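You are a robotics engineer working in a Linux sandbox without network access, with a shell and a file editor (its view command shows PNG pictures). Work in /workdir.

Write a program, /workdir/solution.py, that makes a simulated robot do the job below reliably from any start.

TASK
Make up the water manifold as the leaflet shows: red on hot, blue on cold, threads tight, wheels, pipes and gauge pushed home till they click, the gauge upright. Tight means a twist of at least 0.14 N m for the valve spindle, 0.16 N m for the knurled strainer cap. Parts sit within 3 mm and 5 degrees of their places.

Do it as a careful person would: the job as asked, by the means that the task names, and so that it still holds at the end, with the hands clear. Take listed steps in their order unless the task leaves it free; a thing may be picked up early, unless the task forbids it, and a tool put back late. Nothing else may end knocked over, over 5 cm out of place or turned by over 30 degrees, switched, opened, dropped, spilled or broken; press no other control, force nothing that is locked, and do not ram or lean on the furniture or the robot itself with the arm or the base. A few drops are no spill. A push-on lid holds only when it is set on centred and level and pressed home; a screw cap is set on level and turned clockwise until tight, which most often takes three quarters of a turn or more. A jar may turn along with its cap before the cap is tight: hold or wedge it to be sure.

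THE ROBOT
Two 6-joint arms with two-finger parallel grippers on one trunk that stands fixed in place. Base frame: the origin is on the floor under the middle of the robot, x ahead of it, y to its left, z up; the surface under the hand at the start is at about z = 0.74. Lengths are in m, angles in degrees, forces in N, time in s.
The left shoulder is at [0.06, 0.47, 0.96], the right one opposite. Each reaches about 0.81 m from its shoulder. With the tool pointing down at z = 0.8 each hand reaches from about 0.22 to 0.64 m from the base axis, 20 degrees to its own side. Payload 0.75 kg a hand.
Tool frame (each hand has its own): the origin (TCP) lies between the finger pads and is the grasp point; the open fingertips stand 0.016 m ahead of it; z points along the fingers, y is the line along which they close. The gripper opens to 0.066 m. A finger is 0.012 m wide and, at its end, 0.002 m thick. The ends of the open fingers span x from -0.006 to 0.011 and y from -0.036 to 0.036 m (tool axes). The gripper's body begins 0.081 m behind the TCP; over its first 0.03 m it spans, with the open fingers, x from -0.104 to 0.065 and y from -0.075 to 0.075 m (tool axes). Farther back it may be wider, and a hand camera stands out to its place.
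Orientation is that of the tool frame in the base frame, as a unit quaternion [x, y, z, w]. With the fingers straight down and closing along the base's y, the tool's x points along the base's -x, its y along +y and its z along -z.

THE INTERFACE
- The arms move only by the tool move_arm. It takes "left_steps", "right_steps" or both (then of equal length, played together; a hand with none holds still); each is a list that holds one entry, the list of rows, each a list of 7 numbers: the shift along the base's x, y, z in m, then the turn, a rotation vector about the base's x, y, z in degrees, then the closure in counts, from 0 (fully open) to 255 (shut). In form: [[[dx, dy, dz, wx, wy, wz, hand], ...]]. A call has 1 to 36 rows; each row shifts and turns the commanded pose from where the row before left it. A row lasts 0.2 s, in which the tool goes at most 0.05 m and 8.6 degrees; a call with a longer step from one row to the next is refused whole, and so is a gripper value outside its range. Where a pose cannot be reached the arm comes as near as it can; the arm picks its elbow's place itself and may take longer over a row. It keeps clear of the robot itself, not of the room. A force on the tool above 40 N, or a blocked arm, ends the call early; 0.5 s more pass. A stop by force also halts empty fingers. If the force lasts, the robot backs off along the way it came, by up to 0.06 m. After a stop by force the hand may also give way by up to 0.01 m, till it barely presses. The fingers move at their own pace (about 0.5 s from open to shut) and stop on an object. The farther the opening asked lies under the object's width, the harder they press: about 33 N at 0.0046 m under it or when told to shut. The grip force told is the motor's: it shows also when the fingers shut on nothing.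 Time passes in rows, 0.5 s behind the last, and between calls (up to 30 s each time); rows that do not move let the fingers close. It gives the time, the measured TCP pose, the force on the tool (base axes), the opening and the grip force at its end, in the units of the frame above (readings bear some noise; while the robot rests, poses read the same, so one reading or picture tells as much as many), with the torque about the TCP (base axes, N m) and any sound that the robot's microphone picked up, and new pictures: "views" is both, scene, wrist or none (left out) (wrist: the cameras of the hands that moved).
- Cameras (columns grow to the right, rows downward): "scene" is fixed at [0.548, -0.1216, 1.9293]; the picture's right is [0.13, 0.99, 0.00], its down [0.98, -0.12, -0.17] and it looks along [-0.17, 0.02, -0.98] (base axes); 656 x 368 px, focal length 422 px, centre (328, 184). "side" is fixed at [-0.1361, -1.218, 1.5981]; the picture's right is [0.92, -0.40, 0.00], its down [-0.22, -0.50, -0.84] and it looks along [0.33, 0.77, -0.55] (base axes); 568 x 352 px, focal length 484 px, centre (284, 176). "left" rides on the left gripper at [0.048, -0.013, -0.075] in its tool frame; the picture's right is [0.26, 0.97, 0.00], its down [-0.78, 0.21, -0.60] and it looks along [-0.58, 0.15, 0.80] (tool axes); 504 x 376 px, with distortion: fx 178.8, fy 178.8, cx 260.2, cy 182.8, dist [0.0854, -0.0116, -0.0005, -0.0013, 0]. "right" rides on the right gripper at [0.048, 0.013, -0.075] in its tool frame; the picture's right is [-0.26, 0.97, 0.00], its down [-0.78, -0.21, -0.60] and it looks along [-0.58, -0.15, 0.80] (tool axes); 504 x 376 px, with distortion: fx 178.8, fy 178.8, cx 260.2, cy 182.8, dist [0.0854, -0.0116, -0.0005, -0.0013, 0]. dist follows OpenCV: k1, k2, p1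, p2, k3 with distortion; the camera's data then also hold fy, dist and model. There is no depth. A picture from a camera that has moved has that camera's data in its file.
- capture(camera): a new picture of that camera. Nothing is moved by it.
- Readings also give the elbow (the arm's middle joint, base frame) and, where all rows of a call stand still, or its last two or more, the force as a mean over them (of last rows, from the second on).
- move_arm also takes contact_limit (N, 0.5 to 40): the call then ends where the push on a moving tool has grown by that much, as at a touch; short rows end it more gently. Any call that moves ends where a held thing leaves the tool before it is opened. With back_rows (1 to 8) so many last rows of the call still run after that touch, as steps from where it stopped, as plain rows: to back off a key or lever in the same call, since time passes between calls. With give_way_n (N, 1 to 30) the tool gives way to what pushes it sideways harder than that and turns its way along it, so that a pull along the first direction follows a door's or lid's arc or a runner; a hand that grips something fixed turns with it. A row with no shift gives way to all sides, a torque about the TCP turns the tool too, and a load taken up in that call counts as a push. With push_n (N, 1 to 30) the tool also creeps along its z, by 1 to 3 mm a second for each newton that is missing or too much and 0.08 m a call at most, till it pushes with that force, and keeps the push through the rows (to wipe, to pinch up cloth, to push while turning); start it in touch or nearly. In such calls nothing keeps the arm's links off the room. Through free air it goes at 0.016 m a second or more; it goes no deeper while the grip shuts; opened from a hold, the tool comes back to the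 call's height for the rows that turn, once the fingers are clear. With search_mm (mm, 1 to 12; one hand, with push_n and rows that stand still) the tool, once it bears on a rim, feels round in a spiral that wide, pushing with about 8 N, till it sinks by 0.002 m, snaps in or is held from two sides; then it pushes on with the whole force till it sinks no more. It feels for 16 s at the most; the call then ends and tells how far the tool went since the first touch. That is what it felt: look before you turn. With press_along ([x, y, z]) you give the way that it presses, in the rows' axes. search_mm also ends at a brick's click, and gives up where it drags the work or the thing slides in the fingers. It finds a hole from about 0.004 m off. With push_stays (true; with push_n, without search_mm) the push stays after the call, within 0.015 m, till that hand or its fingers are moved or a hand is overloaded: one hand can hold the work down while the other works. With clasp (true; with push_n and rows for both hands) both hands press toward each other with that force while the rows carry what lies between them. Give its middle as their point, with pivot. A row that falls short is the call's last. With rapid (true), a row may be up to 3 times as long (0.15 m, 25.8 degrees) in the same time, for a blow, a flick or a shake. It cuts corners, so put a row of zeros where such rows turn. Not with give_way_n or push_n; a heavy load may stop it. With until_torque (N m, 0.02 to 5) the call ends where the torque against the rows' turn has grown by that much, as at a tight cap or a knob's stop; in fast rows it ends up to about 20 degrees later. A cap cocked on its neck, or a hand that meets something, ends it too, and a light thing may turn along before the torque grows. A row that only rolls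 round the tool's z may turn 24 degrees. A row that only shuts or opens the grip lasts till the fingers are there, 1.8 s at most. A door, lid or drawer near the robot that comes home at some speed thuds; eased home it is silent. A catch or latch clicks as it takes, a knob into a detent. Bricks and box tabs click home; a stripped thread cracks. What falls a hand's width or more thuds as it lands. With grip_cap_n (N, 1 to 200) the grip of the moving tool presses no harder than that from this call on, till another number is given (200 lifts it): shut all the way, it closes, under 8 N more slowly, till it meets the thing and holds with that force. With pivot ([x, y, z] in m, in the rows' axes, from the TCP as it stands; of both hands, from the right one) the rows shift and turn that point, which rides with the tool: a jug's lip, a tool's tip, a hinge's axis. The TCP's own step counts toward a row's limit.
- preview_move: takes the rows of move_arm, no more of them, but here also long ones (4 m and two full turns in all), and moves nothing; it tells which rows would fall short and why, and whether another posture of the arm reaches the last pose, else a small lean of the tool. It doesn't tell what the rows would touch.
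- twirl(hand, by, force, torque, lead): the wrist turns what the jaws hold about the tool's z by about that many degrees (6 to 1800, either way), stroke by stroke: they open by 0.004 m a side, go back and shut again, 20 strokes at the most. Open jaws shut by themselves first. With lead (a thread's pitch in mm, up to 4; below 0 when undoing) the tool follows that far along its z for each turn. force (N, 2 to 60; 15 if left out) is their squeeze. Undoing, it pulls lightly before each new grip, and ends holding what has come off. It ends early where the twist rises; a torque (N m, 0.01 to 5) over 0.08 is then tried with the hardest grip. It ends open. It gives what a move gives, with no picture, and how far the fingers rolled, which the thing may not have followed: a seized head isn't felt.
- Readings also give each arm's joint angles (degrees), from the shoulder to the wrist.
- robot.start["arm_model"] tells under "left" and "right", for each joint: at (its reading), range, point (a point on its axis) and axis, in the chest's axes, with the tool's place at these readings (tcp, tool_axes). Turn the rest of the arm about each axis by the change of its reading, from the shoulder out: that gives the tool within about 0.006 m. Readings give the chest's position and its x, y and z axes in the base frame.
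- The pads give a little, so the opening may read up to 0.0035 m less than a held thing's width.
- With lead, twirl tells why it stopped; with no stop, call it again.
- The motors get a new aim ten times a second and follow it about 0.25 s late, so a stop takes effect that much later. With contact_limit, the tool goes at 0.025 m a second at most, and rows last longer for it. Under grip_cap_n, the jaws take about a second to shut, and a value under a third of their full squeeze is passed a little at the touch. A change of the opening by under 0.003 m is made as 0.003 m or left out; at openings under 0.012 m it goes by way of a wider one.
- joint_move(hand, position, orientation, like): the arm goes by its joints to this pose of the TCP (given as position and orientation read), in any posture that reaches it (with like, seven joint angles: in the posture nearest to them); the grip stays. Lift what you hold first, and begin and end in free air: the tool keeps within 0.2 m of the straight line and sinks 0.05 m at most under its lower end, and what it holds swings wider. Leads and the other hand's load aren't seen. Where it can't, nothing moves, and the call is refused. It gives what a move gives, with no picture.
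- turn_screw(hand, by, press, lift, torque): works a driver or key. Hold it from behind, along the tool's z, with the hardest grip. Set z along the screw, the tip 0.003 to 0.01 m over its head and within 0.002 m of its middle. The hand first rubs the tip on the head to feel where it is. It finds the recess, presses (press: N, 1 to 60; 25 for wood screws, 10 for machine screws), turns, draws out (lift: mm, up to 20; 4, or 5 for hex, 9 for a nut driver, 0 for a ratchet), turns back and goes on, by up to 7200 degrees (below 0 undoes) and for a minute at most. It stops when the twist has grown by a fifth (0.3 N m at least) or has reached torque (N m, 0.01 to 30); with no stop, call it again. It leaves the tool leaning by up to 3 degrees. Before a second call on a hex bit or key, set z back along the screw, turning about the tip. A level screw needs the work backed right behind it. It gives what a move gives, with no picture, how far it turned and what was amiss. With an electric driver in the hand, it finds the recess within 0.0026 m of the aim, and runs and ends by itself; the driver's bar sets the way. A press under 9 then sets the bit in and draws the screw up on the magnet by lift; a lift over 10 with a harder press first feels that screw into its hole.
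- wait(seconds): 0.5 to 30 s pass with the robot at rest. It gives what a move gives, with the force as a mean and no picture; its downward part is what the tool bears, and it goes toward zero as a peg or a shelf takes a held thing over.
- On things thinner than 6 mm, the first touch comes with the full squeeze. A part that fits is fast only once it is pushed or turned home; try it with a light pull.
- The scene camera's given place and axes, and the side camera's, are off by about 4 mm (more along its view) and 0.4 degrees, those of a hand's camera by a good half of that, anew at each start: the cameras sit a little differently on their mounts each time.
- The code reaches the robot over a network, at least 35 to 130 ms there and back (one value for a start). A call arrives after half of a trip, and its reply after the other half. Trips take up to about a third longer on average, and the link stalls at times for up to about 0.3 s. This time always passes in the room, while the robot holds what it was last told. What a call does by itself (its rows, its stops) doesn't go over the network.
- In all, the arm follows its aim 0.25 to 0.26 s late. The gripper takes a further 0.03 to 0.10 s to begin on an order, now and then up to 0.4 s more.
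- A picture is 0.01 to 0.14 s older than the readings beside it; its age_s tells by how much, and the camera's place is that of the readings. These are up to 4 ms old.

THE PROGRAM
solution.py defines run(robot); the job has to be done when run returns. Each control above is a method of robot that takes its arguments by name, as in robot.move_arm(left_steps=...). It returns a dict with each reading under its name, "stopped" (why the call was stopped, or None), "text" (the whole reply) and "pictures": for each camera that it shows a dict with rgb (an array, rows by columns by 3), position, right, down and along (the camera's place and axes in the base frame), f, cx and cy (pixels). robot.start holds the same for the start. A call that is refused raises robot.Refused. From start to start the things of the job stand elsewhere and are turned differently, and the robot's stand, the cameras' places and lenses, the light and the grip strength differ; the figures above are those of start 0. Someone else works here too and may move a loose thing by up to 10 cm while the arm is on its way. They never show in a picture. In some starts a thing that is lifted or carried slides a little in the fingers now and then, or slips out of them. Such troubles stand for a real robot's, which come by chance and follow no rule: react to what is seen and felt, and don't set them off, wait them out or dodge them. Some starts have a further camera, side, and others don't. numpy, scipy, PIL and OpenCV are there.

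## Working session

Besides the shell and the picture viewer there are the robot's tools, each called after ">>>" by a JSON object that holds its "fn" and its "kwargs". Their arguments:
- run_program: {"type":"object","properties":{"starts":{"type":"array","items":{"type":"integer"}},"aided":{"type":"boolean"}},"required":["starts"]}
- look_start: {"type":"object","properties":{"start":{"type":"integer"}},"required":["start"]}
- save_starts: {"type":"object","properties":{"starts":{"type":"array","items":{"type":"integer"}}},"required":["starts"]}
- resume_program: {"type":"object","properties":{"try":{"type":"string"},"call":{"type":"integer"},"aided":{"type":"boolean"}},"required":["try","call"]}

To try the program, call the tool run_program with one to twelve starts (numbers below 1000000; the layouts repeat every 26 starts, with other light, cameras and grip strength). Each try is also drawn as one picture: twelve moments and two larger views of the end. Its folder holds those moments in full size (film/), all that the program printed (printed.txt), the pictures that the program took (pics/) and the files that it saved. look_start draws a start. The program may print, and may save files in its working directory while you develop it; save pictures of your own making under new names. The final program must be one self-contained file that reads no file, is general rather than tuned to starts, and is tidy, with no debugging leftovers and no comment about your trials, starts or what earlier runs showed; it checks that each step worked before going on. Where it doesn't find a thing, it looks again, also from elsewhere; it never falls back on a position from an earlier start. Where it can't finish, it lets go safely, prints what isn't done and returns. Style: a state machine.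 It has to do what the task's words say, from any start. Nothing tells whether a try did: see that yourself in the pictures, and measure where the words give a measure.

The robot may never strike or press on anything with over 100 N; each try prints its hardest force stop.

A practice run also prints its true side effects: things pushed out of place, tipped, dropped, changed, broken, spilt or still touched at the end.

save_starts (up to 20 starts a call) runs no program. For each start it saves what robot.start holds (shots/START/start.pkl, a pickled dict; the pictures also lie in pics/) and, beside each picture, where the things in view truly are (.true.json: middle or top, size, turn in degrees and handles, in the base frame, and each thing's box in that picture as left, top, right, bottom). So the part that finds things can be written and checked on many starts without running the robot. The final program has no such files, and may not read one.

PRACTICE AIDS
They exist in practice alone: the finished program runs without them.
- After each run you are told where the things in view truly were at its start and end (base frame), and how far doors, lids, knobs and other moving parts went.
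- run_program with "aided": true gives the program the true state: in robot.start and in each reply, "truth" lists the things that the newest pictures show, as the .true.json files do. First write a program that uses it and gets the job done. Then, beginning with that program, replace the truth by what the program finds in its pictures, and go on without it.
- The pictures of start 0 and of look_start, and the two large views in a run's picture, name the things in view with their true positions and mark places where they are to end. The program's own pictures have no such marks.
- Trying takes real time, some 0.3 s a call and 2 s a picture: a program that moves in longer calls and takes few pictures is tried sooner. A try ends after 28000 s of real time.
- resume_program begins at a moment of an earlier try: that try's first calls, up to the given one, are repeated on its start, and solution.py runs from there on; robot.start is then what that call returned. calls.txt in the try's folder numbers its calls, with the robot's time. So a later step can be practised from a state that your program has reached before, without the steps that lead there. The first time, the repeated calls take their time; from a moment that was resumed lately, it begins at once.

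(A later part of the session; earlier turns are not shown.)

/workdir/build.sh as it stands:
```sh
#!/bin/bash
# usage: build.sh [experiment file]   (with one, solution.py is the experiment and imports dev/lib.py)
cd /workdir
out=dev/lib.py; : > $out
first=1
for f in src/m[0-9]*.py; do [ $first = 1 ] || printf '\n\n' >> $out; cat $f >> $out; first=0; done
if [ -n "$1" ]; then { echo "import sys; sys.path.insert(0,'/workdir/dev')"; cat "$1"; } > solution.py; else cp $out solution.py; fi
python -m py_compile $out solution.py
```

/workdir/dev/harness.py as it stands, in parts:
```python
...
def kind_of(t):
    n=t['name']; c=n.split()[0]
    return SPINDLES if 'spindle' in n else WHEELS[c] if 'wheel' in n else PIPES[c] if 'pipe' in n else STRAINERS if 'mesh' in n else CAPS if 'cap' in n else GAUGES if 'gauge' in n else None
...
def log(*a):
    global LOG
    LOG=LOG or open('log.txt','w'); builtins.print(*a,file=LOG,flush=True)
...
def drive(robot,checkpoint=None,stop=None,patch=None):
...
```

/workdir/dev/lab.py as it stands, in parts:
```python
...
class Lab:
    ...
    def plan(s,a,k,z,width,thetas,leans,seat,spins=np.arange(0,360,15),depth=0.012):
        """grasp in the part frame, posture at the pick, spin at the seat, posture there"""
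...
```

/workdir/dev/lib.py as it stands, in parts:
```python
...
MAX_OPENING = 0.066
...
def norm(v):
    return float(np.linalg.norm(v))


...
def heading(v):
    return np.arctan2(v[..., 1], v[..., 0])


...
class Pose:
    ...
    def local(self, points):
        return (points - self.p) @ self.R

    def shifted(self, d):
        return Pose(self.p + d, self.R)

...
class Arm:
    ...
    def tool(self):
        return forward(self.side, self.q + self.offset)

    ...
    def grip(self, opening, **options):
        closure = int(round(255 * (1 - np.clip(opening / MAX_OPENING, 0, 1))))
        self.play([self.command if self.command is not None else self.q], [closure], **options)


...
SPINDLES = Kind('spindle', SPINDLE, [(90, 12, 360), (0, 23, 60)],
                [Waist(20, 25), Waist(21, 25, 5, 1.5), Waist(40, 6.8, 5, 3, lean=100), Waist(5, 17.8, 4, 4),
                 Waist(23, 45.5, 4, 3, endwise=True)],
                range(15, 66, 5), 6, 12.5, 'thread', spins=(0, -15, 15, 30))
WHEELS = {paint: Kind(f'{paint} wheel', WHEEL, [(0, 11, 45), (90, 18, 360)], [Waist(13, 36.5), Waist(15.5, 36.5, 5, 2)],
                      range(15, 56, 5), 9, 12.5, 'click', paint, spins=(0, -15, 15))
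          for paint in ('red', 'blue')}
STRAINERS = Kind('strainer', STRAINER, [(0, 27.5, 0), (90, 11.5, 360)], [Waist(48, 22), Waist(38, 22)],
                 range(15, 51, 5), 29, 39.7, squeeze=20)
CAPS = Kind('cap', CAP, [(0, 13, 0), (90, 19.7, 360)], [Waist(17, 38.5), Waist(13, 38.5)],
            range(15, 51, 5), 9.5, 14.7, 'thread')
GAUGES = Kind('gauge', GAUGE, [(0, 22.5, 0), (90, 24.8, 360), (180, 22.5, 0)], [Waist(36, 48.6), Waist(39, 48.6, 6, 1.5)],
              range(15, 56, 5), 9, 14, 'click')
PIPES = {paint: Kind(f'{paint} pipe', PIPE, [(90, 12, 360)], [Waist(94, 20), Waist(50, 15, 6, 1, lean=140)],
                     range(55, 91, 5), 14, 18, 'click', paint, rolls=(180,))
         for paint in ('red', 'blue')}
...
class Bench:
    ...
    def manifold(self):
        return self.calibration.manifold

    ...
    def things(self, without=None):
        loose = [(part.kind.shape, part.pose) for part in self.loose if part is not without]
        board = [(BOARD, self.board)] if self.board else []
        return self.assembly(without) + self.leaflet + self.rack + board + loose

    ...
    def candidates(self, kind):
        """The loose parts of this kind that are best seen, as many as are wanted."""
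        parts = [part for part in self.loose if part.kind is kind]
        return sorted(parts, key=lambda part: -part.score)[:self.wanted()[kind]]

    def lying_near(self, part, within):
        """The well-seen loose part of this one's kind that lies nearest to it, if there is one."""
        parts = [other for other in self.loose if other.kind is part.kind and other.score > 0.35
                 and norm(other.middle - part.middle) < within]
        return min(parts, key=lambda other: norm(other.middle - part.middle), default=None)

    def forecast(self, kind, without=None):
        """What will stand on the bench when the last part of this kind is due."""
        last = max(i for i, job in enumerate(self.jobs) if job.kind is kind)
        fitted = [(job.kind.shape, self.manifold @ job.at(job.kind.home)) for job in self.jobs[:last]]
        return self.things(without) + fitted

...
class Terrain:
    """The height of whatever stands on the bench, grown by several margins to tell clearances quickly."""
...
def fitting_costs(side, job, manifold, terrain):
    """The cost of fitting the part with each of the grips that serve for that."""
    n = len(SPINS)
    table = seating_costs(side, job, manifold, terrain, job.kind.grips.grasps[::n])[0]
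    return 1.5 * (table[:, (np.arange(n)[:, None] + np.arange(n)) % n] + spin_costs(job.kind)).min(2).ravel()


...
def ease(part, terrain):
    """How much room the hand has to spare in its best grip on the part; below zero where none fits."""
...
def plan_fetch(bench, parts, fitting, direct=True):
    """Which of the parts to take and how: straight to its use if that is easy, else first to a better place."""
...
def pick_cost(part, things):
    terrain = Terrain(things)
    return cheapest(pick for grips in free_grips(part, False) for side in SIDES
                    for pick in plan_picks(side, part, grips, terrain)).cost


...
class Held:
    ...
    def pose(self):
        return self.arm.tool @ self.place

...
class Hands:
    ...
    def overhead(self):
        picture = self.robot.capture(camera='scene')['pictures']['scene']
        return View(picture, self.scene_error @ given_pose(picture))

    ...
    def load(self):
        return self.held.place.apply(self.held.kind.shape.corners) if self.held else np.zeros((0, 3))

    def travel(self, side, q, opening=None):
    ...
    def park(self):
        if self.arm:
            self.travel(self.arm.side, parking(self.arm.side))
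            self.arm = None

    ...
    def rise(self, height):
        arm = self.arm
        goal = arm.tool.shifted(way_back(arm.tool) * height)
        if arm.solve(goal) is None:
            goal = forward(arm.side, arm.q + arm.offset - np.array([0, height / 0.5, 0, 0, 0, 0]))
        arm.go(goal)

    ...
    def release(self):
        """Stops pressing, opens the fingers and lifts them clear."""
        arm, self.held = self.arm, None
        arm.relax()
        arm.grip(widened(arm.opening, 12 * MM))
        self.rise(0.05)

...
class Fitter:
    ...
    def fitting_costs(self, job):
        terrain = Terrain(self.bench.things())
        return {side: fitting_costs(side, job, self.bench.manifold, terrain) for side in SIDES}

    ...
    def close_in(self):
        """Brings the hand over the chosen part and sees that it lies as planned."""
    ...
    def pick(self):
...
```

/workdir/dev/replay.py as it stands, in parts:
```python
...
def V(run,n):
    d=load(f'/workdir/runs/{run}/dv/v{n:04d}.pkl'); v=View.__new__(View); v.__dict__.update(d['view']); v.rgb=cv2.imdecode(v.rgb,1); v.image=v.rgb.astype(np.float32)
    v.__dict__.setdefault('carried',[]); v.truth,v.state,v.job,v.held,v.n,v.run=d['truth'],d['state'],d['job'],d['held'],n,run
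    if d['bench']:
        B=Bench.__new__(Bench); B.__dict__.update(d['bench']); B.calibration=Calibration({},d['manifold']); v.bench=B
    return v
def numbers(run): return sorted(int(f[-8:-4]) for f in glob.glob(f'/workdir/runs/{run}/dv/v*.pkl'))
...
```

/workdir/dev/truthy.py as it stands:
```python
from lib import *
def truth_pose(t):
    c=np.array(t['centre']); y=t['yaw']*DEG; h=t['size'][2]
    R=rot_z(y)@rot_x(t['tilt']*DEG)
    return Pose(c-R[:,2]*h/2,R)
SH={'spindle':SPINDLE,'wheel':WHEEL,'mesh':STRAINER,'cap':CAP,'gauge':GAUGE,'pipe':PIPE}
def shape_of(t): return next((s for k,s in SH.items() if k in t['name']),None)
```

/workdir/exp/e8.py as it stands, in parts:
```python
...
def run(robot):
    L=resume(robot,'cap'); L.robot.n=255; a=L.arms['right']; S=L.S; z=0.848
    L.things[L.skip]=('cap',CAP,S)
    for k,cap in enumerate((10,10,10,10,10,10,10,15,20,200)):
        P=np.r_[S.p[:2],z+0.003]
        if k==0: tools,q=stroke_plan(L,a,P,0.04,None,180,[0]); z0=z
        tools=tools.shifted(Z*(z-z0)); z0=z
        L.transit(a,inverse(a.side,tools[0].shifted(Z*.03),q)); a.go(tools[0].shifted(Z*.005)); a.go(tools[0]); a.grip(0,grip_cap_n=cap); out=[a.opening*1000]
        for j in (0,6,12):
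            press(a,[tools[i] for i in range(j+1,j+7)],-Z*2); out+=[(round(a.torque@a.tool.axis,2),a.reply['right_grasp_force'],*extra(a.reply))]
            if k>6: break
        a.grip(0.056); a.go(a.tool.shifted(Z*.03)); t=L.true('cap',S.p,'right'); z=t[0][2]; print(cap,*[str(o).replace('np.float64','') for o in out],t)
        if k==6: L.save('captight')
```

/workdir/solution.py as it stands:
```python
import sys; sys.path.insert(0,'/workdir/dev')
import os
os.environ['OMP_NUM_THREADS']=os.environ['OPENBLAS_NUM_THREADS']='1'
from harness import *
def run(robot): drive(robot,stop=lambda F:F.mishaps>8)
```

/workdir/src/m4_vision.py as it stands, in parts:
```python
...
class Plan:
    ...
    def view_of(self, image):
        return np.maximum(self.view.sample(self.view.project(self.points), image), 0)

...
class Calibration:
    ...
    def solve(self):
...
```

```bash
cd /workdir; cat > exp/e14.py <<'EOF'
import os
os.environ['OMP_NUM_THREADS']=os.environ['OPENBLAS_NUM_THREADS']='1'
from harness import *
import traceback
def run(robot):
    def stop(F):
        return F.mishaps>5 or F.robot.n>520 or (F.statename=='close_in' and F.plan.direct and not F.awkward)
    F=drive(robot,stop=stop)
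    R,H,B=F.robot,F.hands,F.bench
    rng=np.random.default_rng(int(abs(B.manifold.p[1])*1e5))
    log('>> DROPS')
    try:
        if H.held: H.release()
        dropped=[]
        for kind in [GAUGES,STRAINERS,CAPS,WHEELS['red'],WHEELS['blue'],SPINDLES,PIPES['red']]:
            try:
                job=F.job=next(j for j in B.jobs if j.kind is kind)
                F.fitting,F.awkward=F.fitting_costs(job),None
                F.plan=plan_fetch(B,B.candidates(kind),F.fitting)
                if not F.plan: continue
                F.statename='close_in'
                if F.close_in()!=F.pick: continue
                F.statename='pick'; F.pick(); arm=H.arm
                if rng.random()<.6:
                    goal=arm.tool.shifted(Z*rng.uniform(.02,.06)+rng.uniform(.1,.5)*((B.manifold@job.seat).p-arm.tool.p)*[1,1,0])
                    q=arm.solve(goal)
                    if q is not None: H.travel(arm.side,q+arm.offset)
                log('>> drop',kind.name,H.held.pose.p*1000); dropped.append(kind)
                H.held=None; arm.grip(MAX_OPENING); H.rise(.03)
            except (Trouble,R.Refused) as e:
                log('>> trouble',e)
                if H.arm: H.release()
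        F.statename='data'
        H.park(); H.overhead(); T=list(R.truth)
        for t in T:
            k=kind_of(t)
            if k: log('>> truth',t['name'],np.array(t['centre'])*1000,t['tilt'],t['yaw'])
        for t in T:
            k=kind_of(t)
            if k in dropped and not any(p.kind is k and norm(p.middle-t['centre'])<.006 for p in B.loose) and t['centre'][2]>.7:
                used=[]
                for slant in (22,35): H.view_of(np.array(t['centre']),slant,used)
    except Exception: log(traceback.format_exc())
EOF
./build.sh exp/e14.py
```

```text
(no output)
```

>>> {"fn": "run_program", "kwargs": {"starts": [10,15,18,21], "aided": true}}

```text
start 10: the program ran to its end; ended at 675 s after 432 calls; force stops 0; side effects: none; picture: runs/030_start10/film.png
truly, at the start (base frame, m): mesh strainer middle [0.427, -0.478, 0.787], turned -112.0 degrees; valve spindle middle [0.601, -0.154, 0.755], turned 179.0 degrees; red handwheel middle [0.665, 0.078, 0.751], turned -146.0 degrees; red pipe tail middle [0.387, 0.187, 0.754], turned -90.0 degrees; valve spindle middle [0.389, -0.319, 0.752], turned 141.0 degrees; red handwheel middle [0.531, 0.202, 0.751], turned 134.0 degrees; red pipe tail middle [0.387, 0.281, 0.754], turned -90.0 degrees; valve spindle middle [0.623, -0.36, 0.752], turned -168.0 degrees; blue handwheel middle [0.504, 0.299, 0.751], turned 19.0 degrees; blue pipe tail middle [0.387, 0.137, 0.754], turned -90.0 degrees; valve spindle middle [0.47, -0.267, 0.752], turned -135.0 degrees; blue handwheel middle [0.453, 0.432, 0.751], turned 97.0 degrees; blue pipe tail middle [0.387, 0.235, 0.754], turned -90.0 degrees; knurled strainer cap middle [0.481, -0.48, 0.773], turned -87.0 degrees; pressure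 gauge middle [0.476, -0.066, 0.763], turned -6.0 degrees
truly, at the end (base frame, m): mesh strainer middle [0.428, -0.447, 0.772], turned 83.0 degrees; valve spindle middle [0.633, -0.322, 0.752], turned -38.0 degrees; red handwheel middle [0.655, 0.116, 0.751], turned -155.0 degrees; red pipe tail middle [0.32, 0.003, 0.75], turned 150.0 degrees; valve spindle middle [0.389, -0.319, 0.752], turned 141.0 degrees; red handwheel middle [0.541, 0.153, 0.751], turned 134.0 degrees; red pipe tail middle [0.386, 0.281, 0.754], turned -90.0 degrees; valve spindle middle [0.621, -0.361, 0.752], turned -161.0 degrees; blue handwheel middle [0.454, 0.289, 0.758], turned -48.0 degrees; blue pipe tail middle [0.337, -0.151, 0.75], turned -4.0 degrees; valve spindle middle [0.471, -0.271, 0.752], turned -119.0 degrees; blue handwheel middle [0.453, 0.432, 0.751], turned 97.0 degrees; blue pipe tail middle [0.387, 0.235, 0.754], turned -90.0 degrees; knurled strainer cap middle [0.489, -0.411, 0.773], turned -80.0 degrees; pressure gauge middle [0.44, -0.232, 0.763], turned -11.0 degrees; folded orange t-shirt middle [0.495, 0.688, 0.769], turned -89.0 degrees
close_in: the spindle is not where it was

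start 15: the program ran to its end; ended at 469 s after 329 calls; force stops 0; side effects: none; picture: runs/030_start15/film.png
truly, at the start (base frame, m): mesh strainer middle [0.342, -0.458, 0.787], turned -98.0 degrees; valve spindle middle [0.282, -0.548, 0.752], turned -113.0 degrees; red handwheel middle [0.616, 0.031, 0.751], turned -115.0 degrees; red pipe tail middle [0.337, 0.237, 0.754], turned -90.0 degrees; valve spindle middle [0.591, -0.358, 0.752], turned -78.0 degrees; red handwheel middle [0.61, 0.245, 0.751], turned -7.0 degrees; red pipe tail middle [0.337, 0.331, 0.754], turned -90.0 degrees; valve spindle middle [0.393, -0.118, 0.752], turned 77.0 degrees; blue handwheel middle [0.461, 0.215, 0.751], turned 168.0 degrees; blue pipe tail middle [0.337, 0.187, 0.754], turned -90.0 degrees; valve spindle middle [0.291, -0.162, 0.752], turned 139.0 degrees; blue handwheel middle [0.302, 0.419, 0.751], turned 171.0 degrees; blue pipe tail middle [0.337, 0.285, 0.754], turned -90.0 degrees; knurled strainer cap middle [0.425, -0.451, 0.773], turned -98.0 degrees; pressure gauge middle [0.29, -0.268, 0.763], turned 111.0 degrees
truly, at the end (base frame, m): mesh strainer middle [0.342, -0.458, 0.787], turned -98.0 degrees; valve spindle middle [0.282, -0.548, 0.752], turned -113.0 degrees; red handwheel middle [0.6, 0.115, 0.751], turned -129.0 degrees; red pipe tail middle [0.337, 0.237, 0.754], turned -90.0 degrees; valve spindle middle [0.591, -0.358, 0.752], turned -78.0 degrees; red handwheel middle [0.612, 0.244, 0.751], turned -7.0 degrees; red pipe tail middle [0.3, -0.002, 0.75], turned 170.0 degrees; valve spindle middle [0.393, -0.118, 0.752], turned 77.0 degrees; blue handwheel middle [0.42, 0.187, 0.751], turned 153.0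 degrees; blue pipe tail middle [0.329, 0.11, 0.749], turned -30.0 degrees; valve spindle middle [0.292, -0.163, 0.752], turned 139.0 degrees; blue handwheel middle [0.302, 0.419, 0.751], turned 171.0 degrees; blue pipe tail middle [0.337, 0.285, 0.754], turned -90.0 degrees; knurled strainer cap middle [0.442, -0.405, 0.773], turned -97.0 degrees; pressure gauge middle [0.343, -0.246, 0.763], turned 111.0 degrees; folded orange t-shirt middle [0.441, 0.728, 0.749], turned -91.0 degrees
pick: the left hand does not get to its goal
close_in: the red pipe is not where it was

start 18: the program ran to its end; ended at 584 s after 409 calls; force stops 0; side effects: none; picture: runs/030_start18/film.png
truly, at the start (base frame, m): mesh strainer middle [0.402, -0.398, 0.787], turned -91.0 degrees; valve spindle middle [0.418, -0.171, 0.752], turned -172.0 degrees; red handwheel middle [0.375, 0.085, 0.751], turned 31.0 degrees; red pipe tail middle [0.387, 0.287, 0.754], turned -90.0 degrees; valve spindle middle [0.351, -0.219, 0.752], turned -66.0 degrees; red handwheel middle [0.491, 0.42, 0.751], turned -91.0 degrees; red pipe tail middle [0.387, 0.381, 0.754], turned -90.0 degrees; valve spindle middle [0.333, 0.007, 0.752], turned 14.0 degrees; blue handwheel middle [0.329, 0.161, 0.751], turned -22.0 degrees; blue pipe tail middle [0.387, 0.237, 0.754], turned -90.0 degrees; valve spindle middle [0.63, -0.113, 0.752], turned 25.0 degrees; blue handwheel middle [0.561, 0.312, 0.751], turned 139.0 degrees; blue pipe tail middle [0.387, 0.335, 0.754], turned -90.0 degrees; knurled strainer cap middle [0.489, -0.356, 0.773], turned -108.0 degrees; pressure gauge middle [0.426, -0.084, 0.763], turned 103.0 degrees
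truly, at the end (base frame, m): mesh strainer middle [0.443, -0.186, 0.751], turned -7.0 degrees; valve spindle middle [0.418, -0.171, 0.752], turned -172.0 degrees; red handwheel middle [0.375, 0.085, 0.751], turned 31.0 degrees; red pipe tail middle [0.352, -0.114, 0.75], turned -148.0 degrees; valve spindle middle [0.351, -0.219, 0.752], turned -66.0 degrees; red handwheel middle [0.52, 0.28, 0.751], turned -91.0 degrees; red pipe tail middle [0.387, 0.381, 0.754], turned -89.0 degrees; valve spindle middle [0.332, 0.021, 0.752], turned 12.0 degrees; blue handwheel middle [0.329, 0.161, 0.751], turned -22.0 degrees; blue pipe tail middle [0.387, 0.237, 0.754], turned -90.0 degrees; valve spindle middle [0.634, -0.239, 0.752], turned 10.0 degrees; blue handwheel middle [0.539, 0.321, 0.751], turned 141.0 degrees; blue pipe tail middle [0.387, 0.335, 0.754], turned -90.0 degrees; knurled strainer cap middle [0.5, -0.316, 0.773], turned -106.0 degrees; pressure gauge middle [0.462, -0.095, 0.763], turned 104.0 degrees; leaflet middle [0.836, -0.042, 0.873], turned -91.0 degrees
lay: the right hand does not get to its goal
lay: the right hand does not get to its goal
lay: the right hand does not get to its goal

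start 21: the program ran to its end; ended at 839 s after 541 calls; force stops 0; side effects: none; picture: runs/030_start21/film.png
truly, at the start (base frame, m): mesh strainer middle [0.426, -0.286, 0.787], turned -81.0 degrees; valve spindle middle [0.344, 0.021, 0.752], turned -85.0 degrees; red handwheel middle [0.473, 0.45, 0.751], turned 126.0 degrees; red pipe tail middle [0.337, 0.337, 0.754], turned -90.0 degrees; valve spindle middle [0.556, 0.142, 0.755], turned 20.0 degrees; red handwheel middle [0.586, 0.301, 0.751], turned -111.0 degrees; red pipe tail middle [0.337, 0.431, 0.754], turned -90.0 degrees; valve spindle middle [0.554, -0.014, 0.755], turned 82.0 degrees; blue handwheel middle [0.583, 0.454, 0.751], turned 54.0 degrees; blue pipe tail middle [0.337, 0.287, 0.754], turned -90.0 degrees; valve spindle middle [0.305, -0.072, 0.752], turned -158.0 degrees; blue handwheel middle [0.328, 0.212, 0.751], turned 50.0 degrees; blue pipe tail middle [0.337, 0.385, 0.754], turned -90.0 degrees; knurled strainer cap middle [0.429, -0.346, 0.773], turned -69.0 degrees; pressure gauge middle [0.518, -0.324, 0.763], turned 106.0 degrees
truly, at the end (base frame, m): mesh strainer middle [0.426, -0.286, 0.787], turned -81.0 degrees; valve spindle middle [0.409, 0.012, 0.752], turned -85.0 degrees; red handwheel middle [0.473, 0.45, 0.751], turned 126.0 degrees; red pipe tail middle [0.337, 0.351, 0.761], turned 90.0 degrees; valve spindle middle [0.558, 0.196, 0.755], turned 82.0 degrees; red handwheel middle [0.627, 0.286, 0.751], turned -114.0 degrees; red pipe tail middle [0.337, 0.431, 0.754], turned -90.0 degrees; valve spindle middle [0.556, -0.152, 0.755], turned 24.0 degrees; blue handwheel middle [0.593, 0.27, 0.751], turned -68.0 degrees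; blue pipe tail middle [0.296, 0.129, 0.75], turned 117.0 degrees; valve spindle middle [0.305, -0.072, 0.752], turned -158.0 degrees; blue handwheel middle [0.258, 0.236, 0.751], turned 48.0 degrees; blue pipe tail middle [0.337, 0.385, 0.754], turned -90.0 degrees; knurled strainer cap middle [0.414, -0.344, 0.773], turned -53.0 degrees; pressure gauge middle [0.516, -0.268, 0.763], turned 107.0 degrees; leaflet middle [0.754, -0.093, 0.873], turned -87.0 degrees
close_in: the strainer is not where it was
```

```bash
cd /workdir; for s in 10 15 18 21; do echo "== $s"; python dev/lg.py 030_start$s | grep -v '^$' | sed 's/>>truth.*//' | cut -c1-900; done
```

```text
== 10
 [0 set_up] [3 calibrate]
 [32 survey]...............
 [74 choose] red wheel left 15.1 lay [100. 22. 11.] tilt0 w36 skew-13 lean45 shove left 1.5 [-14. 51.] to [89. 66. 11.] red pipe left 3.9 direct [-177. 130. 13.] tilt90 w20 skew0 lean35 [74 close_in] [79 pick] h.64 [85 shove] shove left 1.2 [-14. 51.] to [89. 66. 11.] h.79 [97 shove] [97 lay] laying left 1.4 tip (0,) tilt90 refused h.72..
 [114 choose] spindle none shove right 12.3 [ -0. -53.] to [ 50. -241. 15.] red pipe left 19.1 lay [-180. 83. 14.] tilt90 w20 skew0 lean30 [114 close_in] [118 pick] h.72 [124 lay] laying left 15.5 tip (0,) tilt90 h.67..
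 [137 choose] spindle none shove right 12.3 [ -0. -53.] to [ 50. -241. 15.] red pipe right 15.4 direct [-229. -203. 11.] tilt90 w20 skew0 lean30 [137 close_in] [142 pick] h.68 [148 shove] shove right 12.5 [ -0. -53.] to [ 50. -241. 15.] refused h.78 [162 shove] shove right 3.0 [ 37. -37.] to [ 78. -261. 12.] h.79 refused [172 shove] shove right 4.8 [-29. 8.] to [ 61. -253. 12.] refused h.77 [181 shove] [181 lay] laying right 4.4 tip (0,) tilt90 h.71..
 [195 choose] spindle right 26.6 lay [ 61. -258. 12.] tilt90 w46 skew-70 lean18 shove right 1.6 [ -0. -53.] to [ 75. -290. 12.] red pipe right 3.3 direct [-226. -206. 11.] tilt90 w20 skew0 lean35 [195 close_in] [199 pick] h.74 [207 shove] shove right 1.7 [ -0. -53.] to [ 75. -290. 12.] h.78 refused refused [222 shove] shove right 1.4 [ -0. -53.] to [ 66. -333. 12.] refused refused refused h.77 refused refused refused [239 shove] shove right 1.6 [29. -8.] to [ 86. -334. 12.] h.74 [250 shove] shove right 4.4 [-37. -37.] to [ 69. -371. 12.] h.81 [260 shove] shove right 15.6 [ -8. -29.] to [ 63. -379. 12.] h.75 [272 shove] [272 lay] laying right 4.5 tip (0,) tilt90 h.70..
 [288 choose] spindle right 4.2 direct [ -95. -321. 12.] tilt90 w25 skew0 lean45 [288 close_in] >>undone ['spindle 2', 'spindle 1', 'spindle 3', 'spindle 4', 'red wheel 2', 'red wheel 1', 'blue wheel 3', 'blue wheel 4', 'stra >>DROPS h.67 >>drop gauge [ 507.5 -111.6  811.8] h.74 >>drop strainer [ 472.  -423.3  826.6] h.82 >>drop cap [ 506.3 -427.1  822. ] h.90 >>drop red wheel [536.6 158.9 832.8] h.83 >>drop blue wheel [513.1 224.8 801.4] >>close_in: the spindle is not where it was >>trouble the left hand does not get to its goal 
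== 15
 [0 set_up] [3 calibrate]
 [34 survey].............
 [69 choose] red wheel none shove left 4.3 [-14. 51.] to [ 89. -31. 11.] shove right 7.2 [-26. 46.] to [ 78. -36. 11.] red pipe left 9.7 lay [-181. 225. 14.] tilt90 w20 skew0 lean0 [69 close_in] [74 pick] h.74 [80 lay] laying left 5.8 tip (0,) tilt90 h.71..
 [92 choose] red wheel none shove left 4.3 [-14. 51.] to [ 89. -31. 11.] shove right 7.2 [-26. 46.] to [ 78. -36. 11.] red pipe left 9.8 lay [-222. -103. 10.] tilt90 w20 skew-0 lean0 [92 close_in] [96 pick] >>pick: the left hand does not get to its goal
 [111 recover]
 [114 survey]...
 [122 choose] red wheel none shove left 4.3 [-14. 51.] to [ 89. -31. 11.] shove right 7.2 [-26. 46.] to [ 78. -36. 11.] red pipe left 12.5 lay [-180. 81. 13.] tilt90 w20 skew0 lean0 [122 close_in] [127 pick] h.62 [137 lay] laying left 8.9 tip (0,) tilt90 h.71..
 [157 choose] red wheel none shove left 4.3 [-14. 51.] to [ 89. -31. 11.] shove right 7.2 [-26. 46.] to [ 78. -36. 11.] red pipe left 8.0 direct [-176. -2. 11.] tilt90 w20 skew0 lean35 [157 close_in] [161 pick] h.68 [167 shove] shove left 3.3 [-14. 51.] to [ 89. -31. 11.] h.74 [178 shove] shove left 1.6 [ 0. 53.] to [87. 12. 11.] h.72 [188 shove] [188 lay] laying left 6.6 tip (0,) tilt90 h.64..
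 [202 choose] spindle right 5.6 direct [-222. -264. 12.] tilt90 w25 skew0 lean30 [202 close_in] >>undone ['spindle 2', 'spindle 3', 'spindle 1', 'spindle 4', 'red wheel 2', 'blue wheel 3', 'red wheel 1', 'blue wheel 4', 'stra >>DROPS h.63 >>drop gauge [ 343.5 -249.   803. ] >>trouble the fingers did not close on the strainer as they should h.86 >>drop cap [ 441.5 -414.5  842.4] h.78 >>drop red wheel [617.8 236.6 784.4] h.80 >>drop blue wheel [489.7  88.2 814.7] h.82 >>drop spindle [ 279.7 -182.7  791.1] >>close_in: the red pipe is not where it was 
== 18
 [0 set_up] [3 calibrate] refused
 [34 survey].............
 [70 choose] spindle none shove right 1.5 [ 14. -51.] to [ 77. -312. 12.] red pipe left 10.0 lay [-178. 131. 12.] tilt90 w20 skew-0 lean0 [70 close_in] [75 pick] h.70 [81 lay] laying left 5.6 tip (0,) tilt90 h.75...
 [95 choose] spindle none shove right 1.5 [ 14. -51.] to [ 77. -312. 12.] red pipe right 5.9 direct [-268. -76. 11.] tilt90 w20 skew0 lean30 [95 close_in] [100 pick] h.74 [106 shove] shove right 1.5 [ 14. -51.] to [ 77. -312. 12.] h.72 refused refused refused [128 shove] [128 lay] laying right 1.9 tip (0,) tilt90 h.60 >>lay: the right hand does not get to its goal
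 [147 recover] [148 lay] laying right 1.9 tip (0,) tilt90 h.71 >>lay: the right hand does not get to its goal
 [165 recover] [166 lay] laying right 2.0 tip (0,) tilt90 h.64 >>lay: the right hand does not get to its goal
 [183 recover] [184 lay] laying right 2.8 tip (0,) tilt90 h.63...
 [204 choose] spindle none shove right 1.8 [ 27. -46.] to [ 81. -336. 12.] red pipe right 7.3 direct [-275. -123. 11.] tilt90 w20 skew0 lean35 [204 close_in] [208 pick] h.67 [214 shove] shove right 1.8 [ 27. -46.] to [ 81. -336. 12.] h.83 refused refused refused [231 shove] shove right 1.1 [-14. -51.] to [ 71. -362. 12.] refused refused refused h.85 refused [249 shove] shove right 1.1 [ -0. -53.] to [ 67. -396. 12.] h.79 [260 shove] [260 lay] laying right 2.2 tip (0,) tilt90 h.74..
 [273 choose] spindle right 5.3 direct [-233. -134. 12.] tilt90 w25 skew0 lean35 [273 close_in] >>undone ['spindle 3', 'spindle 4', 'spindle 2', 'spindle 1', 'blue wheel 3', 'blue wheel 4', 'red wheel 2', 'red wheel 1', 'stra >>DROPS h.69 >>drop gauge [466.2 -94.9 837.9] !284 move_arm  heard: thud h.88 >>drop strainer [ 479.9 -302.5  827.3] h.85 >>drop cap [ 507.2 -318.3  822.4] h.77 >>drop red wheel [524.9 280.8 825.7] h.78 >>drop blue wheel [566.8 313.1 780.7] h.74 >>drop spindle [331.4  42.9 790.1] h.74 >>drop red pipe [444.9 382.8 791. ] 
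== 21
 [0 set_up] [3 calibrate]
 [32 survey].......................
 [98 choose] spindle left 36.2 lay [ 42. -64. 15.] tilt90 w46 skew-72 lean9 shove left 4.4 [14. 51.] to [ 36. -30. 15.] shove right 16.1 [15. 26.] to [ 45. -46. 15.] red pipe left 10.0 lay [-176. 81. 13.] tilt90 w20 skew0 lean0 [98 close_in] [103 pick] h.77 [109 lay] laying left 5.6 tip (0,) tilt90 h.70.............
 [157 choose] spindle left 37.0 lay [ 42. -64. 15.] tilt90 w46 skew-72 lean9 shove left 4.4 [14. 51.] to [ 36. -30. 15.] shove right 16.1 [15. 26.] to [ 45. -46. 15.] red pipe left 10.6 lay [-181. -56. 8.] tilt91 w15 skew0 lean0 [157 close_in] [161 pick] h.77 [169 lay] laying left 6.2 tip (0,) tilt90 h.76..
 [181 choose] spindle left 36.5 lay [ 42. -64. 15.] tilt90 w46 skew-72 lean9 shove left 4.4 [14. 51.] to [ 36. -30. 15.] shove right 16.1 [15. 26.] to [ 45. -46. 15.] red pipe left 6.1 direct [-181. -64. 11.] tilt90 w20 skew0 lean35 [181 close_in] [185 pick] h.63 [193 shove] shove left 4.4 [14. 51.] to [ 36. -30. 15.] h.74 [206 shove] shove left 5.3 [27. 46.] to [69. 5. 12.] refused h.64 [222 shove] shove left 15.9 [ -0. -30.] to [45. -7. 12.] h.50 [234 shove] [234 lay] laying left 1.5 tip (0,) tilt90 h.75...
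 [252 choose] spindle right 24.2 lay [ 40. -220. 15.] tilt90 w7 skew18 lean36 shove left 3.1 [ 14. -51.] to [ 52. -263. 15.] shove right 2.8 [ 14. -51.] to [ 52. -263. 15.] red pipe left 5.0 direct [-215. -98. 11.] tilt90 w20 skew0 lean35 [252 close_in] [258 pick] h.66 [264 shove] shove left 3.1 [ 14. -51.] to [ 52. -263. 15.] refused refused refused refused h.75 refused refused [282 shove] shove left 4.4 [ 14. -51.] to [ 54. -304. 12.] refused refused h.72 refused refused refused [301 shove] shove left 10.0 [ 15. -26.] to [ 65. -323. 12.] refused refused h.83 [314 shove] [314 lay] laying left 2.1 tip (0,) tilt90 h.81....
 [334 choose] spindle right 21.4 lay [ 37. -315. 15.] tilt90 w7 skew-5 lean54 shove left 7.0 [ -0. -53.] to [ 52. -349. 15.] shove right 2.9 [ -0. -53.] to [ 37. -360. 15.] red pipe left 8.3 direct [-217. -93. 11.] tilt90 w20 skew0 lean35 [334 close_in] [338 pick] h.70 [344 shove] shove left 7.0 [ -0. -53.] to [ 52. -349. 15.] h.74 [360 shove] [360 lay] laying left 2.6 tip (0,) tilt90 refused h.83...
 [378 choose] spindle none spindle right 5.6 direct [-169. -183. 11.] tilt91 w25 skew0 lean36 [378 close_in] >>undone ['spindle 4', 'spindle 3', 'spindle 2', 'spindle 1', 'blue wheel 4', 'blue wheel 3', 'red wheel 2', 'red wheel 1', 'stra >>DROPS h.70 >>drop gauge [ 516.  -274.6  799.7] >>close_in: the strainer is not where it was h.88 >>drop cap [ 428.8 -352.9  796.9] h.73 >>drop red wheel [593.6 294.  783.5] h.82 >>drop blue wheel [565.5 303.9 824.8] h.71 >>drop spindle [433.9   8.3 816.7] h.77 >>drop red pipe [398.5 332.5 792. ] 
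```

```bash
cd /workdir; awk '/^\[106 /,/^\[208 /' runs/030_start18/log.txt | cut -c1-260; echo; awk '/^\[92 /,/^\[122 /' runs/030_start15/log.txt | cut -c1-260; sed -n '129,150p' runs/030_start18/calls.txt | cut -c1-300
```

```text
[106 t206 real227 cpu55] shove spindle 3
  fetch shove right 1.5 q[ 44  54  55 -59  41 -99] [ 14. -51.] to [  77. -312.   12.]
  held 109 0.72 75 [1.3 0.  0.6] [-0.1 -0.  -0.3] err [ 4.  -1.3 -7.8] tilt 4 yaw 99
  refused joint_move it found no way there; nothing moved
  refused joint_move it found no way there; nothing moved
  refused joint_move it found no way there; nothing moved
  parts 121 ga0.70 sp*0.52 sp0.47 st0.29? sp0.28?
  parts 124 sp*0.50 sp0.48 pi0.28? sp0.26?
  parts 128 sp*0.59
[128 t236 real270 cpu60] shove spindle 3
[128 t236 real274 cpu65] lay spindle 3
  fetch laying right 1.9 q[  50   53   53   24   79 -103] tip (0,) tilt90
  held 132 0.60 78 [-0.6 -0.7  0.6] [0.2 0.6 0.3] err [-1.5  3.2 -0. ] tilt 83 yaw 59
>> lay: the right hand does not get to its goal
[147 t261 real310 cpu65] recover spindle 3
[148 t262 real312 cpu65] lay spindle 3
  fetch laying right 1.9 q[  50   53   52   25   79 -104] tip (0,) tilt90
  held 150 0.71 78 [-0.1 -0.2 -0.2] [0.1 0.3 0.2] err [-1.6  3.1 -0.2] tilt 83 yaw 59
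>> lay: the right hand does not get to its goal
[165 t278 real335 cpu66] recover spindle 3
[166 t280 real336 cpu66] lay spindle 3
  fetch laying right 2.0 q[  50   53   52   25   80 -104] tip (0,) tilt90
  held 168 0.64 93 [-0.3 -1.6 -2.1] [ 0.3 -0.4  0.7] err [-0.6  3.9 -2.7] tilt 88 yaw 59
>> lay: the right hand does not get to its goal
[183 t296 real358 cpu66] recover spindle 3
[184 t298 real360 cpu66] lay spindle 3
  fetch laying right 2.8 q[ 57  29  99  24  33 -50] tip (0,) tilt90
  held 186 0.63 75 [-4.6  1.1 -6.7] [-0.1 -4.9 -0.3] err [ 5.3  7.5 -2.5] tilt 89 yaw 1
[197 t311 real377 cpu67] scout spindle 3
  parts 201 ga0.75 sp0.71 sp*0.59 pi0.35? pi0.29?
[201 t315 real382 cpu68] scout spindle 3
  parts 204 wh*0.88 pi*0.70 sp*0.67 st0.27?
[204 t321 real388 cpu69] scout spindle 3
[204 t321 real388 cpu69] choose spindle 3
  fetch spindle none
  fetch shove right 1.8 q[ 44  45  72 -67  38 -90] [ 27. -46.] to [  81. -336.   12.]
  fetch red pipe right 7.3 q[ 54  27 109  54  24 -82] direct [-275. -123.   11.] tilt90 w20 skew0 lean35
[204 t321 real397 cpu78] close_in spindle 3
  parts 207 wh0.68 pi*0.60 sp*0.50 ga0.36? pi0.35? ga0.30?
[208 t337 real411 cpu80] pick spindle 3

[92 t159 real164 cpu26] scout spindle 2
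[92 t159 real164 cpu26] choose spindle 2
  fetch red wheel none
  fetch shove left 4.3 q[-29  63  43 -70  42 -91] [-14.  51.] to [ 89. -31.  11.]
  fetch shove right 7.2 q[30 62 40 57 47 80] [-26.  46.] to [ 78. -36.  11.]
  fetch red pipe left 9.8 q[-60  38  78   0  64  46] lay [-222. -103.   10.] tilt90 w20 skew-0 lean0
[92 t159 real168 cpu31] close_in spindle 2
  parts 95 pi*0.77 sp0.49
[96 t169 real176 cpu31] pick spindle 2
>> pick: the left hand does not get to its goal
[111 t180 real185 cpu31] recover spindle 2
[114 t183 real187 cpu31] survey spindle 2
  parts 116 wh0.75 wh0.73 wh0.70 pi0.69 ca0.67 wh0.66 sp0.65 ga0.65 sp0.65 pi0.64 pi0.64 pi0.62 sp0.61 sp0.59 ga0.50? st0.42? st0.40? st0.32? pi0.23? pi0.18? ga0.16?
[116 t186 real194 cpu36] scout spindle 2
  parts 119 pi*0.79 sp*0.48 ga0.28?
[119 t194 real202 cpu37] scout spindle 2
  parts 122 sp*0.47 ga0.42? ca0.36
[122 t200 real209 cpu39] scout spindle 2
129 242.5 s joint_move
130 244.8 s joint_move
131 245.8 s joint_move
132 245.8 s capture
133 247.3 s move_arm
134 248.2 s move_arm
135 249.2 s move_arm
136 250.2 s move_arm
137 251.3 s move_arm
138 252.3 s move_arm
139 253.2 s move_arm
140 254.2 s move_arm
141 255.2 s move_arm
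142 256.1 s move_arm
143 257.1 s move_arm
144 258.1 s move_arm
145 259.0 s move_arm
146 260.0 s move_arm
147 260.9 s move_arm
148 262.3 s move_arm
149 263.4 s joint_move
150 263.4 s capture
```

View /workdir/runs/030_start21/film.png

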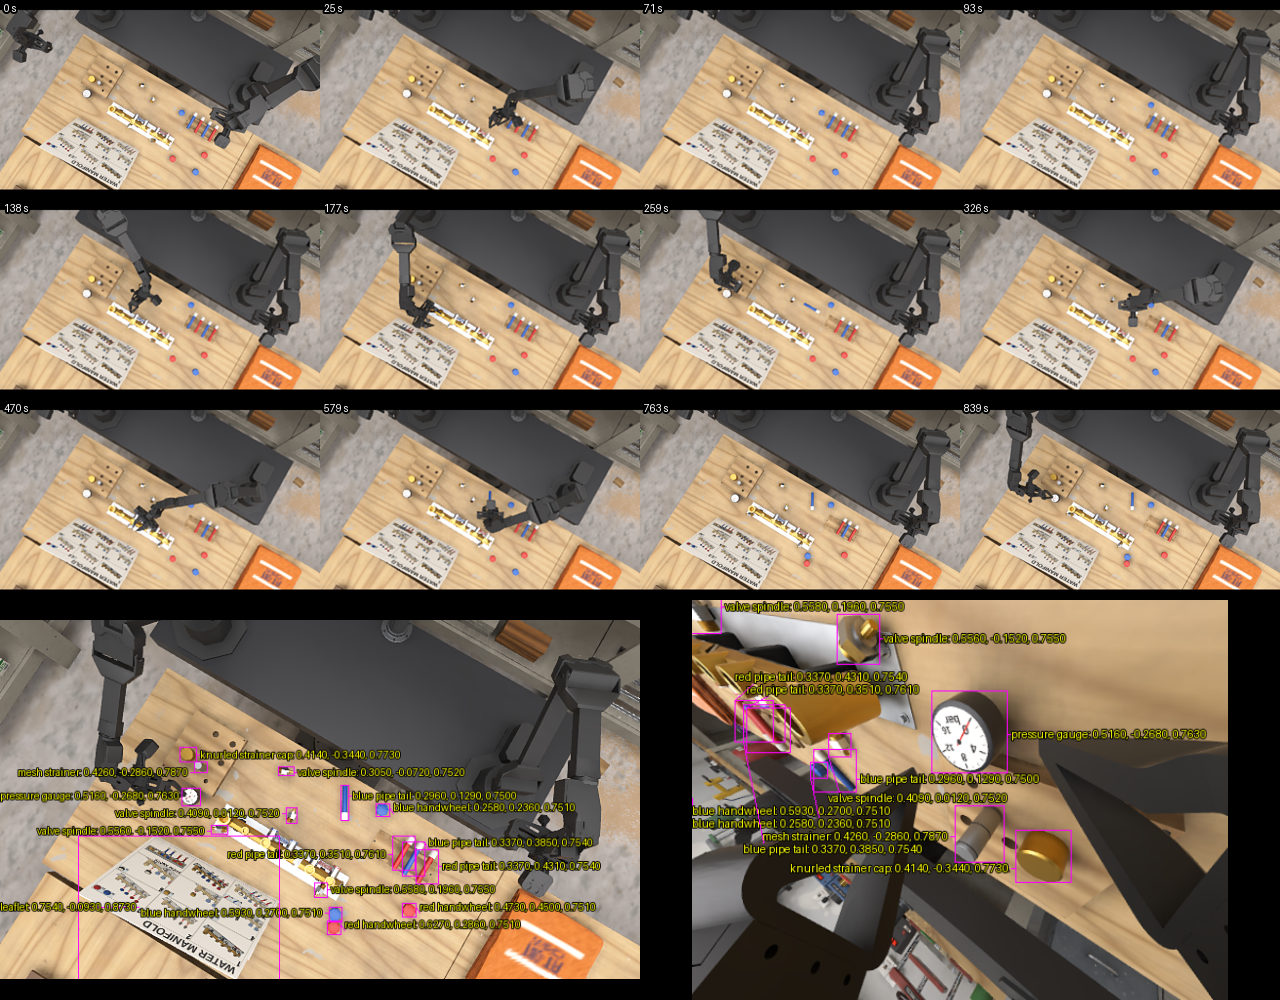

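```bash
cd /workdir; cat > dev/tshove.py <<'EOF'
from replay import *
import sys
for run in sys.argv[1:]:
    for f in sorted(glob.glob(f'/workdir/runs/{run}/dv/s*_shove.pkl')):
        F=load(f)[0]; B=F.bench; n=int(f.split('/')[-1][1:5]); a=F.awkward
        part=B.lying_near(a,.06)
        v=[V(run,k) for k in numbers(run) if k<=n][-4:]
        ts=[t for w in v for t in w.truth if kind_of(t) is a.kind and norm(np.array(t['centre'])-a.middle)<.08]
        t=ts[-1] if ts else None
        print(run,n,a.kind.name,'expected',B.manifold.local(a.middle)*1000,'yaw %.0f'%(heading(a.pose.axis)/DEG),'found',part and (B.manifold.local(part.middle)*1000,round(heading(part.pose.axis)/DEG),round(part.score,2),part.sure),'truth',t and (B.manifold.local(np.array(t['centre']))*1000,t['yaw']-90),'pick',part and round(pick_cost(part,B.things(part)),1), part and round(pick_cost(part,B.forecast(part.kind,part)),1),part and 'ease %.1f'%(ease(part,Terrain(B.things(part)))*1000))
    print('M',B.manifold.p)
EOF
cd dev; OMP_NUM_THREADS=1 python tshove.py 030_start10 030_start15 030_start18 030_start21 | sed 's/array//g; s/np.float64//g; s/  */ /g'
```

```text
030_start10 85 red wheel expected [100.04 22.02 11. ] yaw 147 found (([100.04, 22.02, 11. ]), 147, 0.83, np.True_) truth (([99.44, 14.19, 10.95]), -236.0) pick inf inf ease -5.0
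030_start10 97 red wheel expected [89.08 65.67 11.01] yaw 147 found (([90.3 , 59.93, 10.93]), 135, 0.85, np.True_) truth (([90.04, 52.34, 10.96]), -245.0) pick 1.6 1.6 ease 17.0
030_start10 148 spindle expected [ 35.83 -207.62 14.72] yaw 89 found (([ 35.83, -207.62, 14.72]), 89, 0.56, np.True_) truth (([ 31.78, -216.77, 15.03]), 89.0) pick inf inf ease -21.8
030_start10 162 spindle expected [ 49.9 -241.15 14.71] yaw 137 found (([ 46.69, -228.45, 12. ]), 84, 0.47, np.True_) truth (([ 39.4 , -240.89, 15.03]), 86.0) pick inf inf ease -33.9
030_start10 172 spindle expected [ 78. -260.77 11.97] yaw 84 found (([ 78.95, -252.14, 11.93]), 107, 0.65, np.True_) truth (([ 75.08, -261.46, 12. ]), -255.0) pick inf inf ease -3.5
030_start10 181 spindle expected [ 60.98 -253.35 11.94] yaw 138 found (([ 61.36, -257.99, 12.03]), 123, 0.66, np.True_) truth (([ 56.99, -267.18, 12.01]), -238.0) pick inf inf ease -17.2
030_start10 207 spindle expected [ 61.36 -257.99 12.03] yaw 123 found (([ 61.36, -257.99, 12.03]), 123, 0.66, np.True_) truth (([ 56.99, -267.18, 12.01]), -238.0) pick inf inf ease -12.2
030_start10 222 spindle expected [ 75.06 -289.8 12.02] yaw 178 found (([ 66.79, -287.55, 11.98]), 167, 0.56, np.True_) truth (([ 61.53, -296.25, 12.01]), -196.0) pick 9.0 9.0 ease 3.4
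030_start10 239 spindle expected [ 66.07 -332.54 11.99] yaw 167 found (([ 77.37, -327.63, 12.03]), -153, 0.69, np.True_) truth (([ 71.89, -336.42, 12. ]), -153.0) pick 6.3 6.3 ease 3.0
030_start10 250 spindle expected [ 85.95 -334.33 12.02] yaw 161 found (([ 83.9 , -335.82, 12.2 ]), -157, 0.58, np.True_) truth (([ 78.76, -344.53, 12. ]), -158.0) pick 10.6 10.6 ease 1.5
030_start10 260 spindle expected [ 69.11 -370.5 12.22] yaw -115 found (([ 74.3 , -361.16, 12.23]), -131, 0.55, np.True_) truth (([ 50.52, -423.09, 12.03]), -258.0) pick 30.1 30.1 ease -5.2
030_start10 272 spindle expected [ 63.35 -378.6 12.24] yaw -145 found (([ 67.74, -376.87, 12.21]), -127, 0.55, np.True_) truth (([ 48.5 , -424.06, 12.03]), -251.0) pick inf inf ease -5.0
M [0.57 0.06 0.74]
030_start15 167 red wheel expected [101.42 -74.39 11.18] yaw 112 found (([101.42, -74.39, 11.18]), 112, 0.84, np.True_) truth (([ 96.43, -67.08, 11.13]), -205.0) pick inf inf ease -7.1
030_start15 178 red wheel expected [ 89.28 -31.06 11.19] yaw 112 found (([ 87.8 , -33.35, 11.26]), 147, 0.89, np.True_) truth (([ 81.96, -25.24, 11.15]), -209.0) pick 26.1 inf ease -1.1
030_start15 188 red wheel expected [87.29 11.64 11.26] yaw 147 found (([85.78, 9.9 , 11.34]), -55, 0.91, np.True_) truth (([79.49, 16.74, 11.15]), -219.0) pick 3.1 3.1 ease 8.5
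M [0.52 0.1 0.74]
030_start18 106 spindle expected [ 65.53 -268.51 12.11] yaw -66 found (([ 65.53, -268.51, 12.11]), -66, 0.62, np.True_) truth (([ 60.69, -267.33, 12.19]), -65.0) pick inf inf ease -22.6
030_start18 128 spindle expected [ 77.19 -311.97 12.09] yaw -66 found (([ 77.19, -311.97, 12.09]), -66, 1.0, False) truth (([ 54.7 , -295.33, 12.19]), -77.0) pick inf inf ease -31.2
030_start18 214 spindle expected [ 58.52 -296.7 12.19] yaw -78 found (([ 58.52, -296.7 , 12.19]), -78, 0.59, np.True_) truth (([ 54.7 , -295.33, 12.19]), -77.0) pick inf inf ease -15.0
030_start18 231 spindle expected [ 81.03 -335.67 12.17] yaw -78 found (([ 82.85, -318.27, 12.03]), -71, 0.61, np.True_) truth (([ 78.7 , -316.33, 12.17]), -71.0) pick 13.6 13.6 ease 1.3
030_start18 249 spindle expected [ 71.21 -361.74 12.03] yaw -71 found (([ 67.13, -351.29, 12.49]), -72, 0.71, np.True_) truth (([ 62.7 , -349.33, 12.18]), -71.0) pick 6.2 6.2 ease 12.9
030_start18 260 spindle expected [ 67.14 -396.29 12.49] yaw -72 found (([ 68.61, -394.21, 12.42]), -80, 0.58, np.True_) truth (([ 64.71, -393.33, 12.17]), -80.0) pick 3.9 3.9 ease 16.0
M [0.57 0.15 0.74]
030_start21 193 spindle expected [ 41.82 -64.16 14.69] yaw -71 found (([ 41.82, -64.16, 14.69]), -71, 0.56, np.True_) truth (([ 36.83, -56.64, 14.61]), -70.0) pick inf inf ease -7.8
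030_start21 206 spindle expected [ 35.93 -30.11 14.69] yaw -17 found (([ 46.49, -34.4 , 11.55]), -25, 0.52, np.True_) truth (([ 38.51, -26.62, 14.61]), -23.0) pick 7.3 9.7 ease 8.8
030_start21 222 spindle expected [68.58 4.8 11.52] yaw -25 found (([50.25, 3.12, 11.83]), 26, 0.57, np.True_) truth (([42.13, 9.42, 14.6 ]), 24.0) pick 7.5 7.5 ease 3.3
030_start21 234 spindle expected [44.91 -7.4 11.83] yaw -17 found (([45.57, -9.09, 11.75]), -10, 0.65, np.True_) truth (([38.26, -2.62, 14.6 ]), -8.0) pick inf inf ease -5.0
030_start21 264 spindle expected [ 40.38 -219.66 15.12] yaw -8 found (([ 40.38, -219.66, 15.12]), -8, 0.56, np.True_) truth (([ 36.46, -212.65, 14.63]), -8.0) pick inf inf ease -18.9
030_start21 282 spindle expected [ 52.48 -263. 15.12] yaw -8 found (([ 41.86, -260.79, 11.67]), -24, 0.59, np.True_) truth (([ 37.88, -252.64, 14.63]), -23.0) pick inf inf ease -4.0
030_start21 301 spindle expected [ 53.96 -304.13 11.66] yaw -24 found (([ 53.96, -304.13, 11.66]), -24, 1.0, False) truth (([ 36.31, -293.66, 14.64]), -62.0) pick 9.6 9.6 ease 3.8
030_start21 314 spindle expected [ 65.16 -323.07 11.65] yaw -24 found (([ 65.16, -323.07, 11.65]), -24, 1.0, False) truth (([ 36.31, -293.66, 14.64]), -62.0) pick 5.8 5.8 ease 7.5
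030_start21 344 spindle expected [ 36.53 -314.81 14.55] yaw -73 found (([ 36.53, -314.81, 14.55]), -73, 0.53, np.True_) truth (([ 35.46, -307.67, 14.64]), -72.0) pick 26.9 26.9 ease -1.7
030_start21 360 spindle expected [ 51.52 -349.06 14.53] yaw -29 found (([ 51.52, -349.06, 14.53]), -29, 1.0, False) truth (([ 39.91, -350.62, 14.64]), -66.0) pick 4.3 4.3 ease 16.0
M [0.52 0.2 0.74]
```

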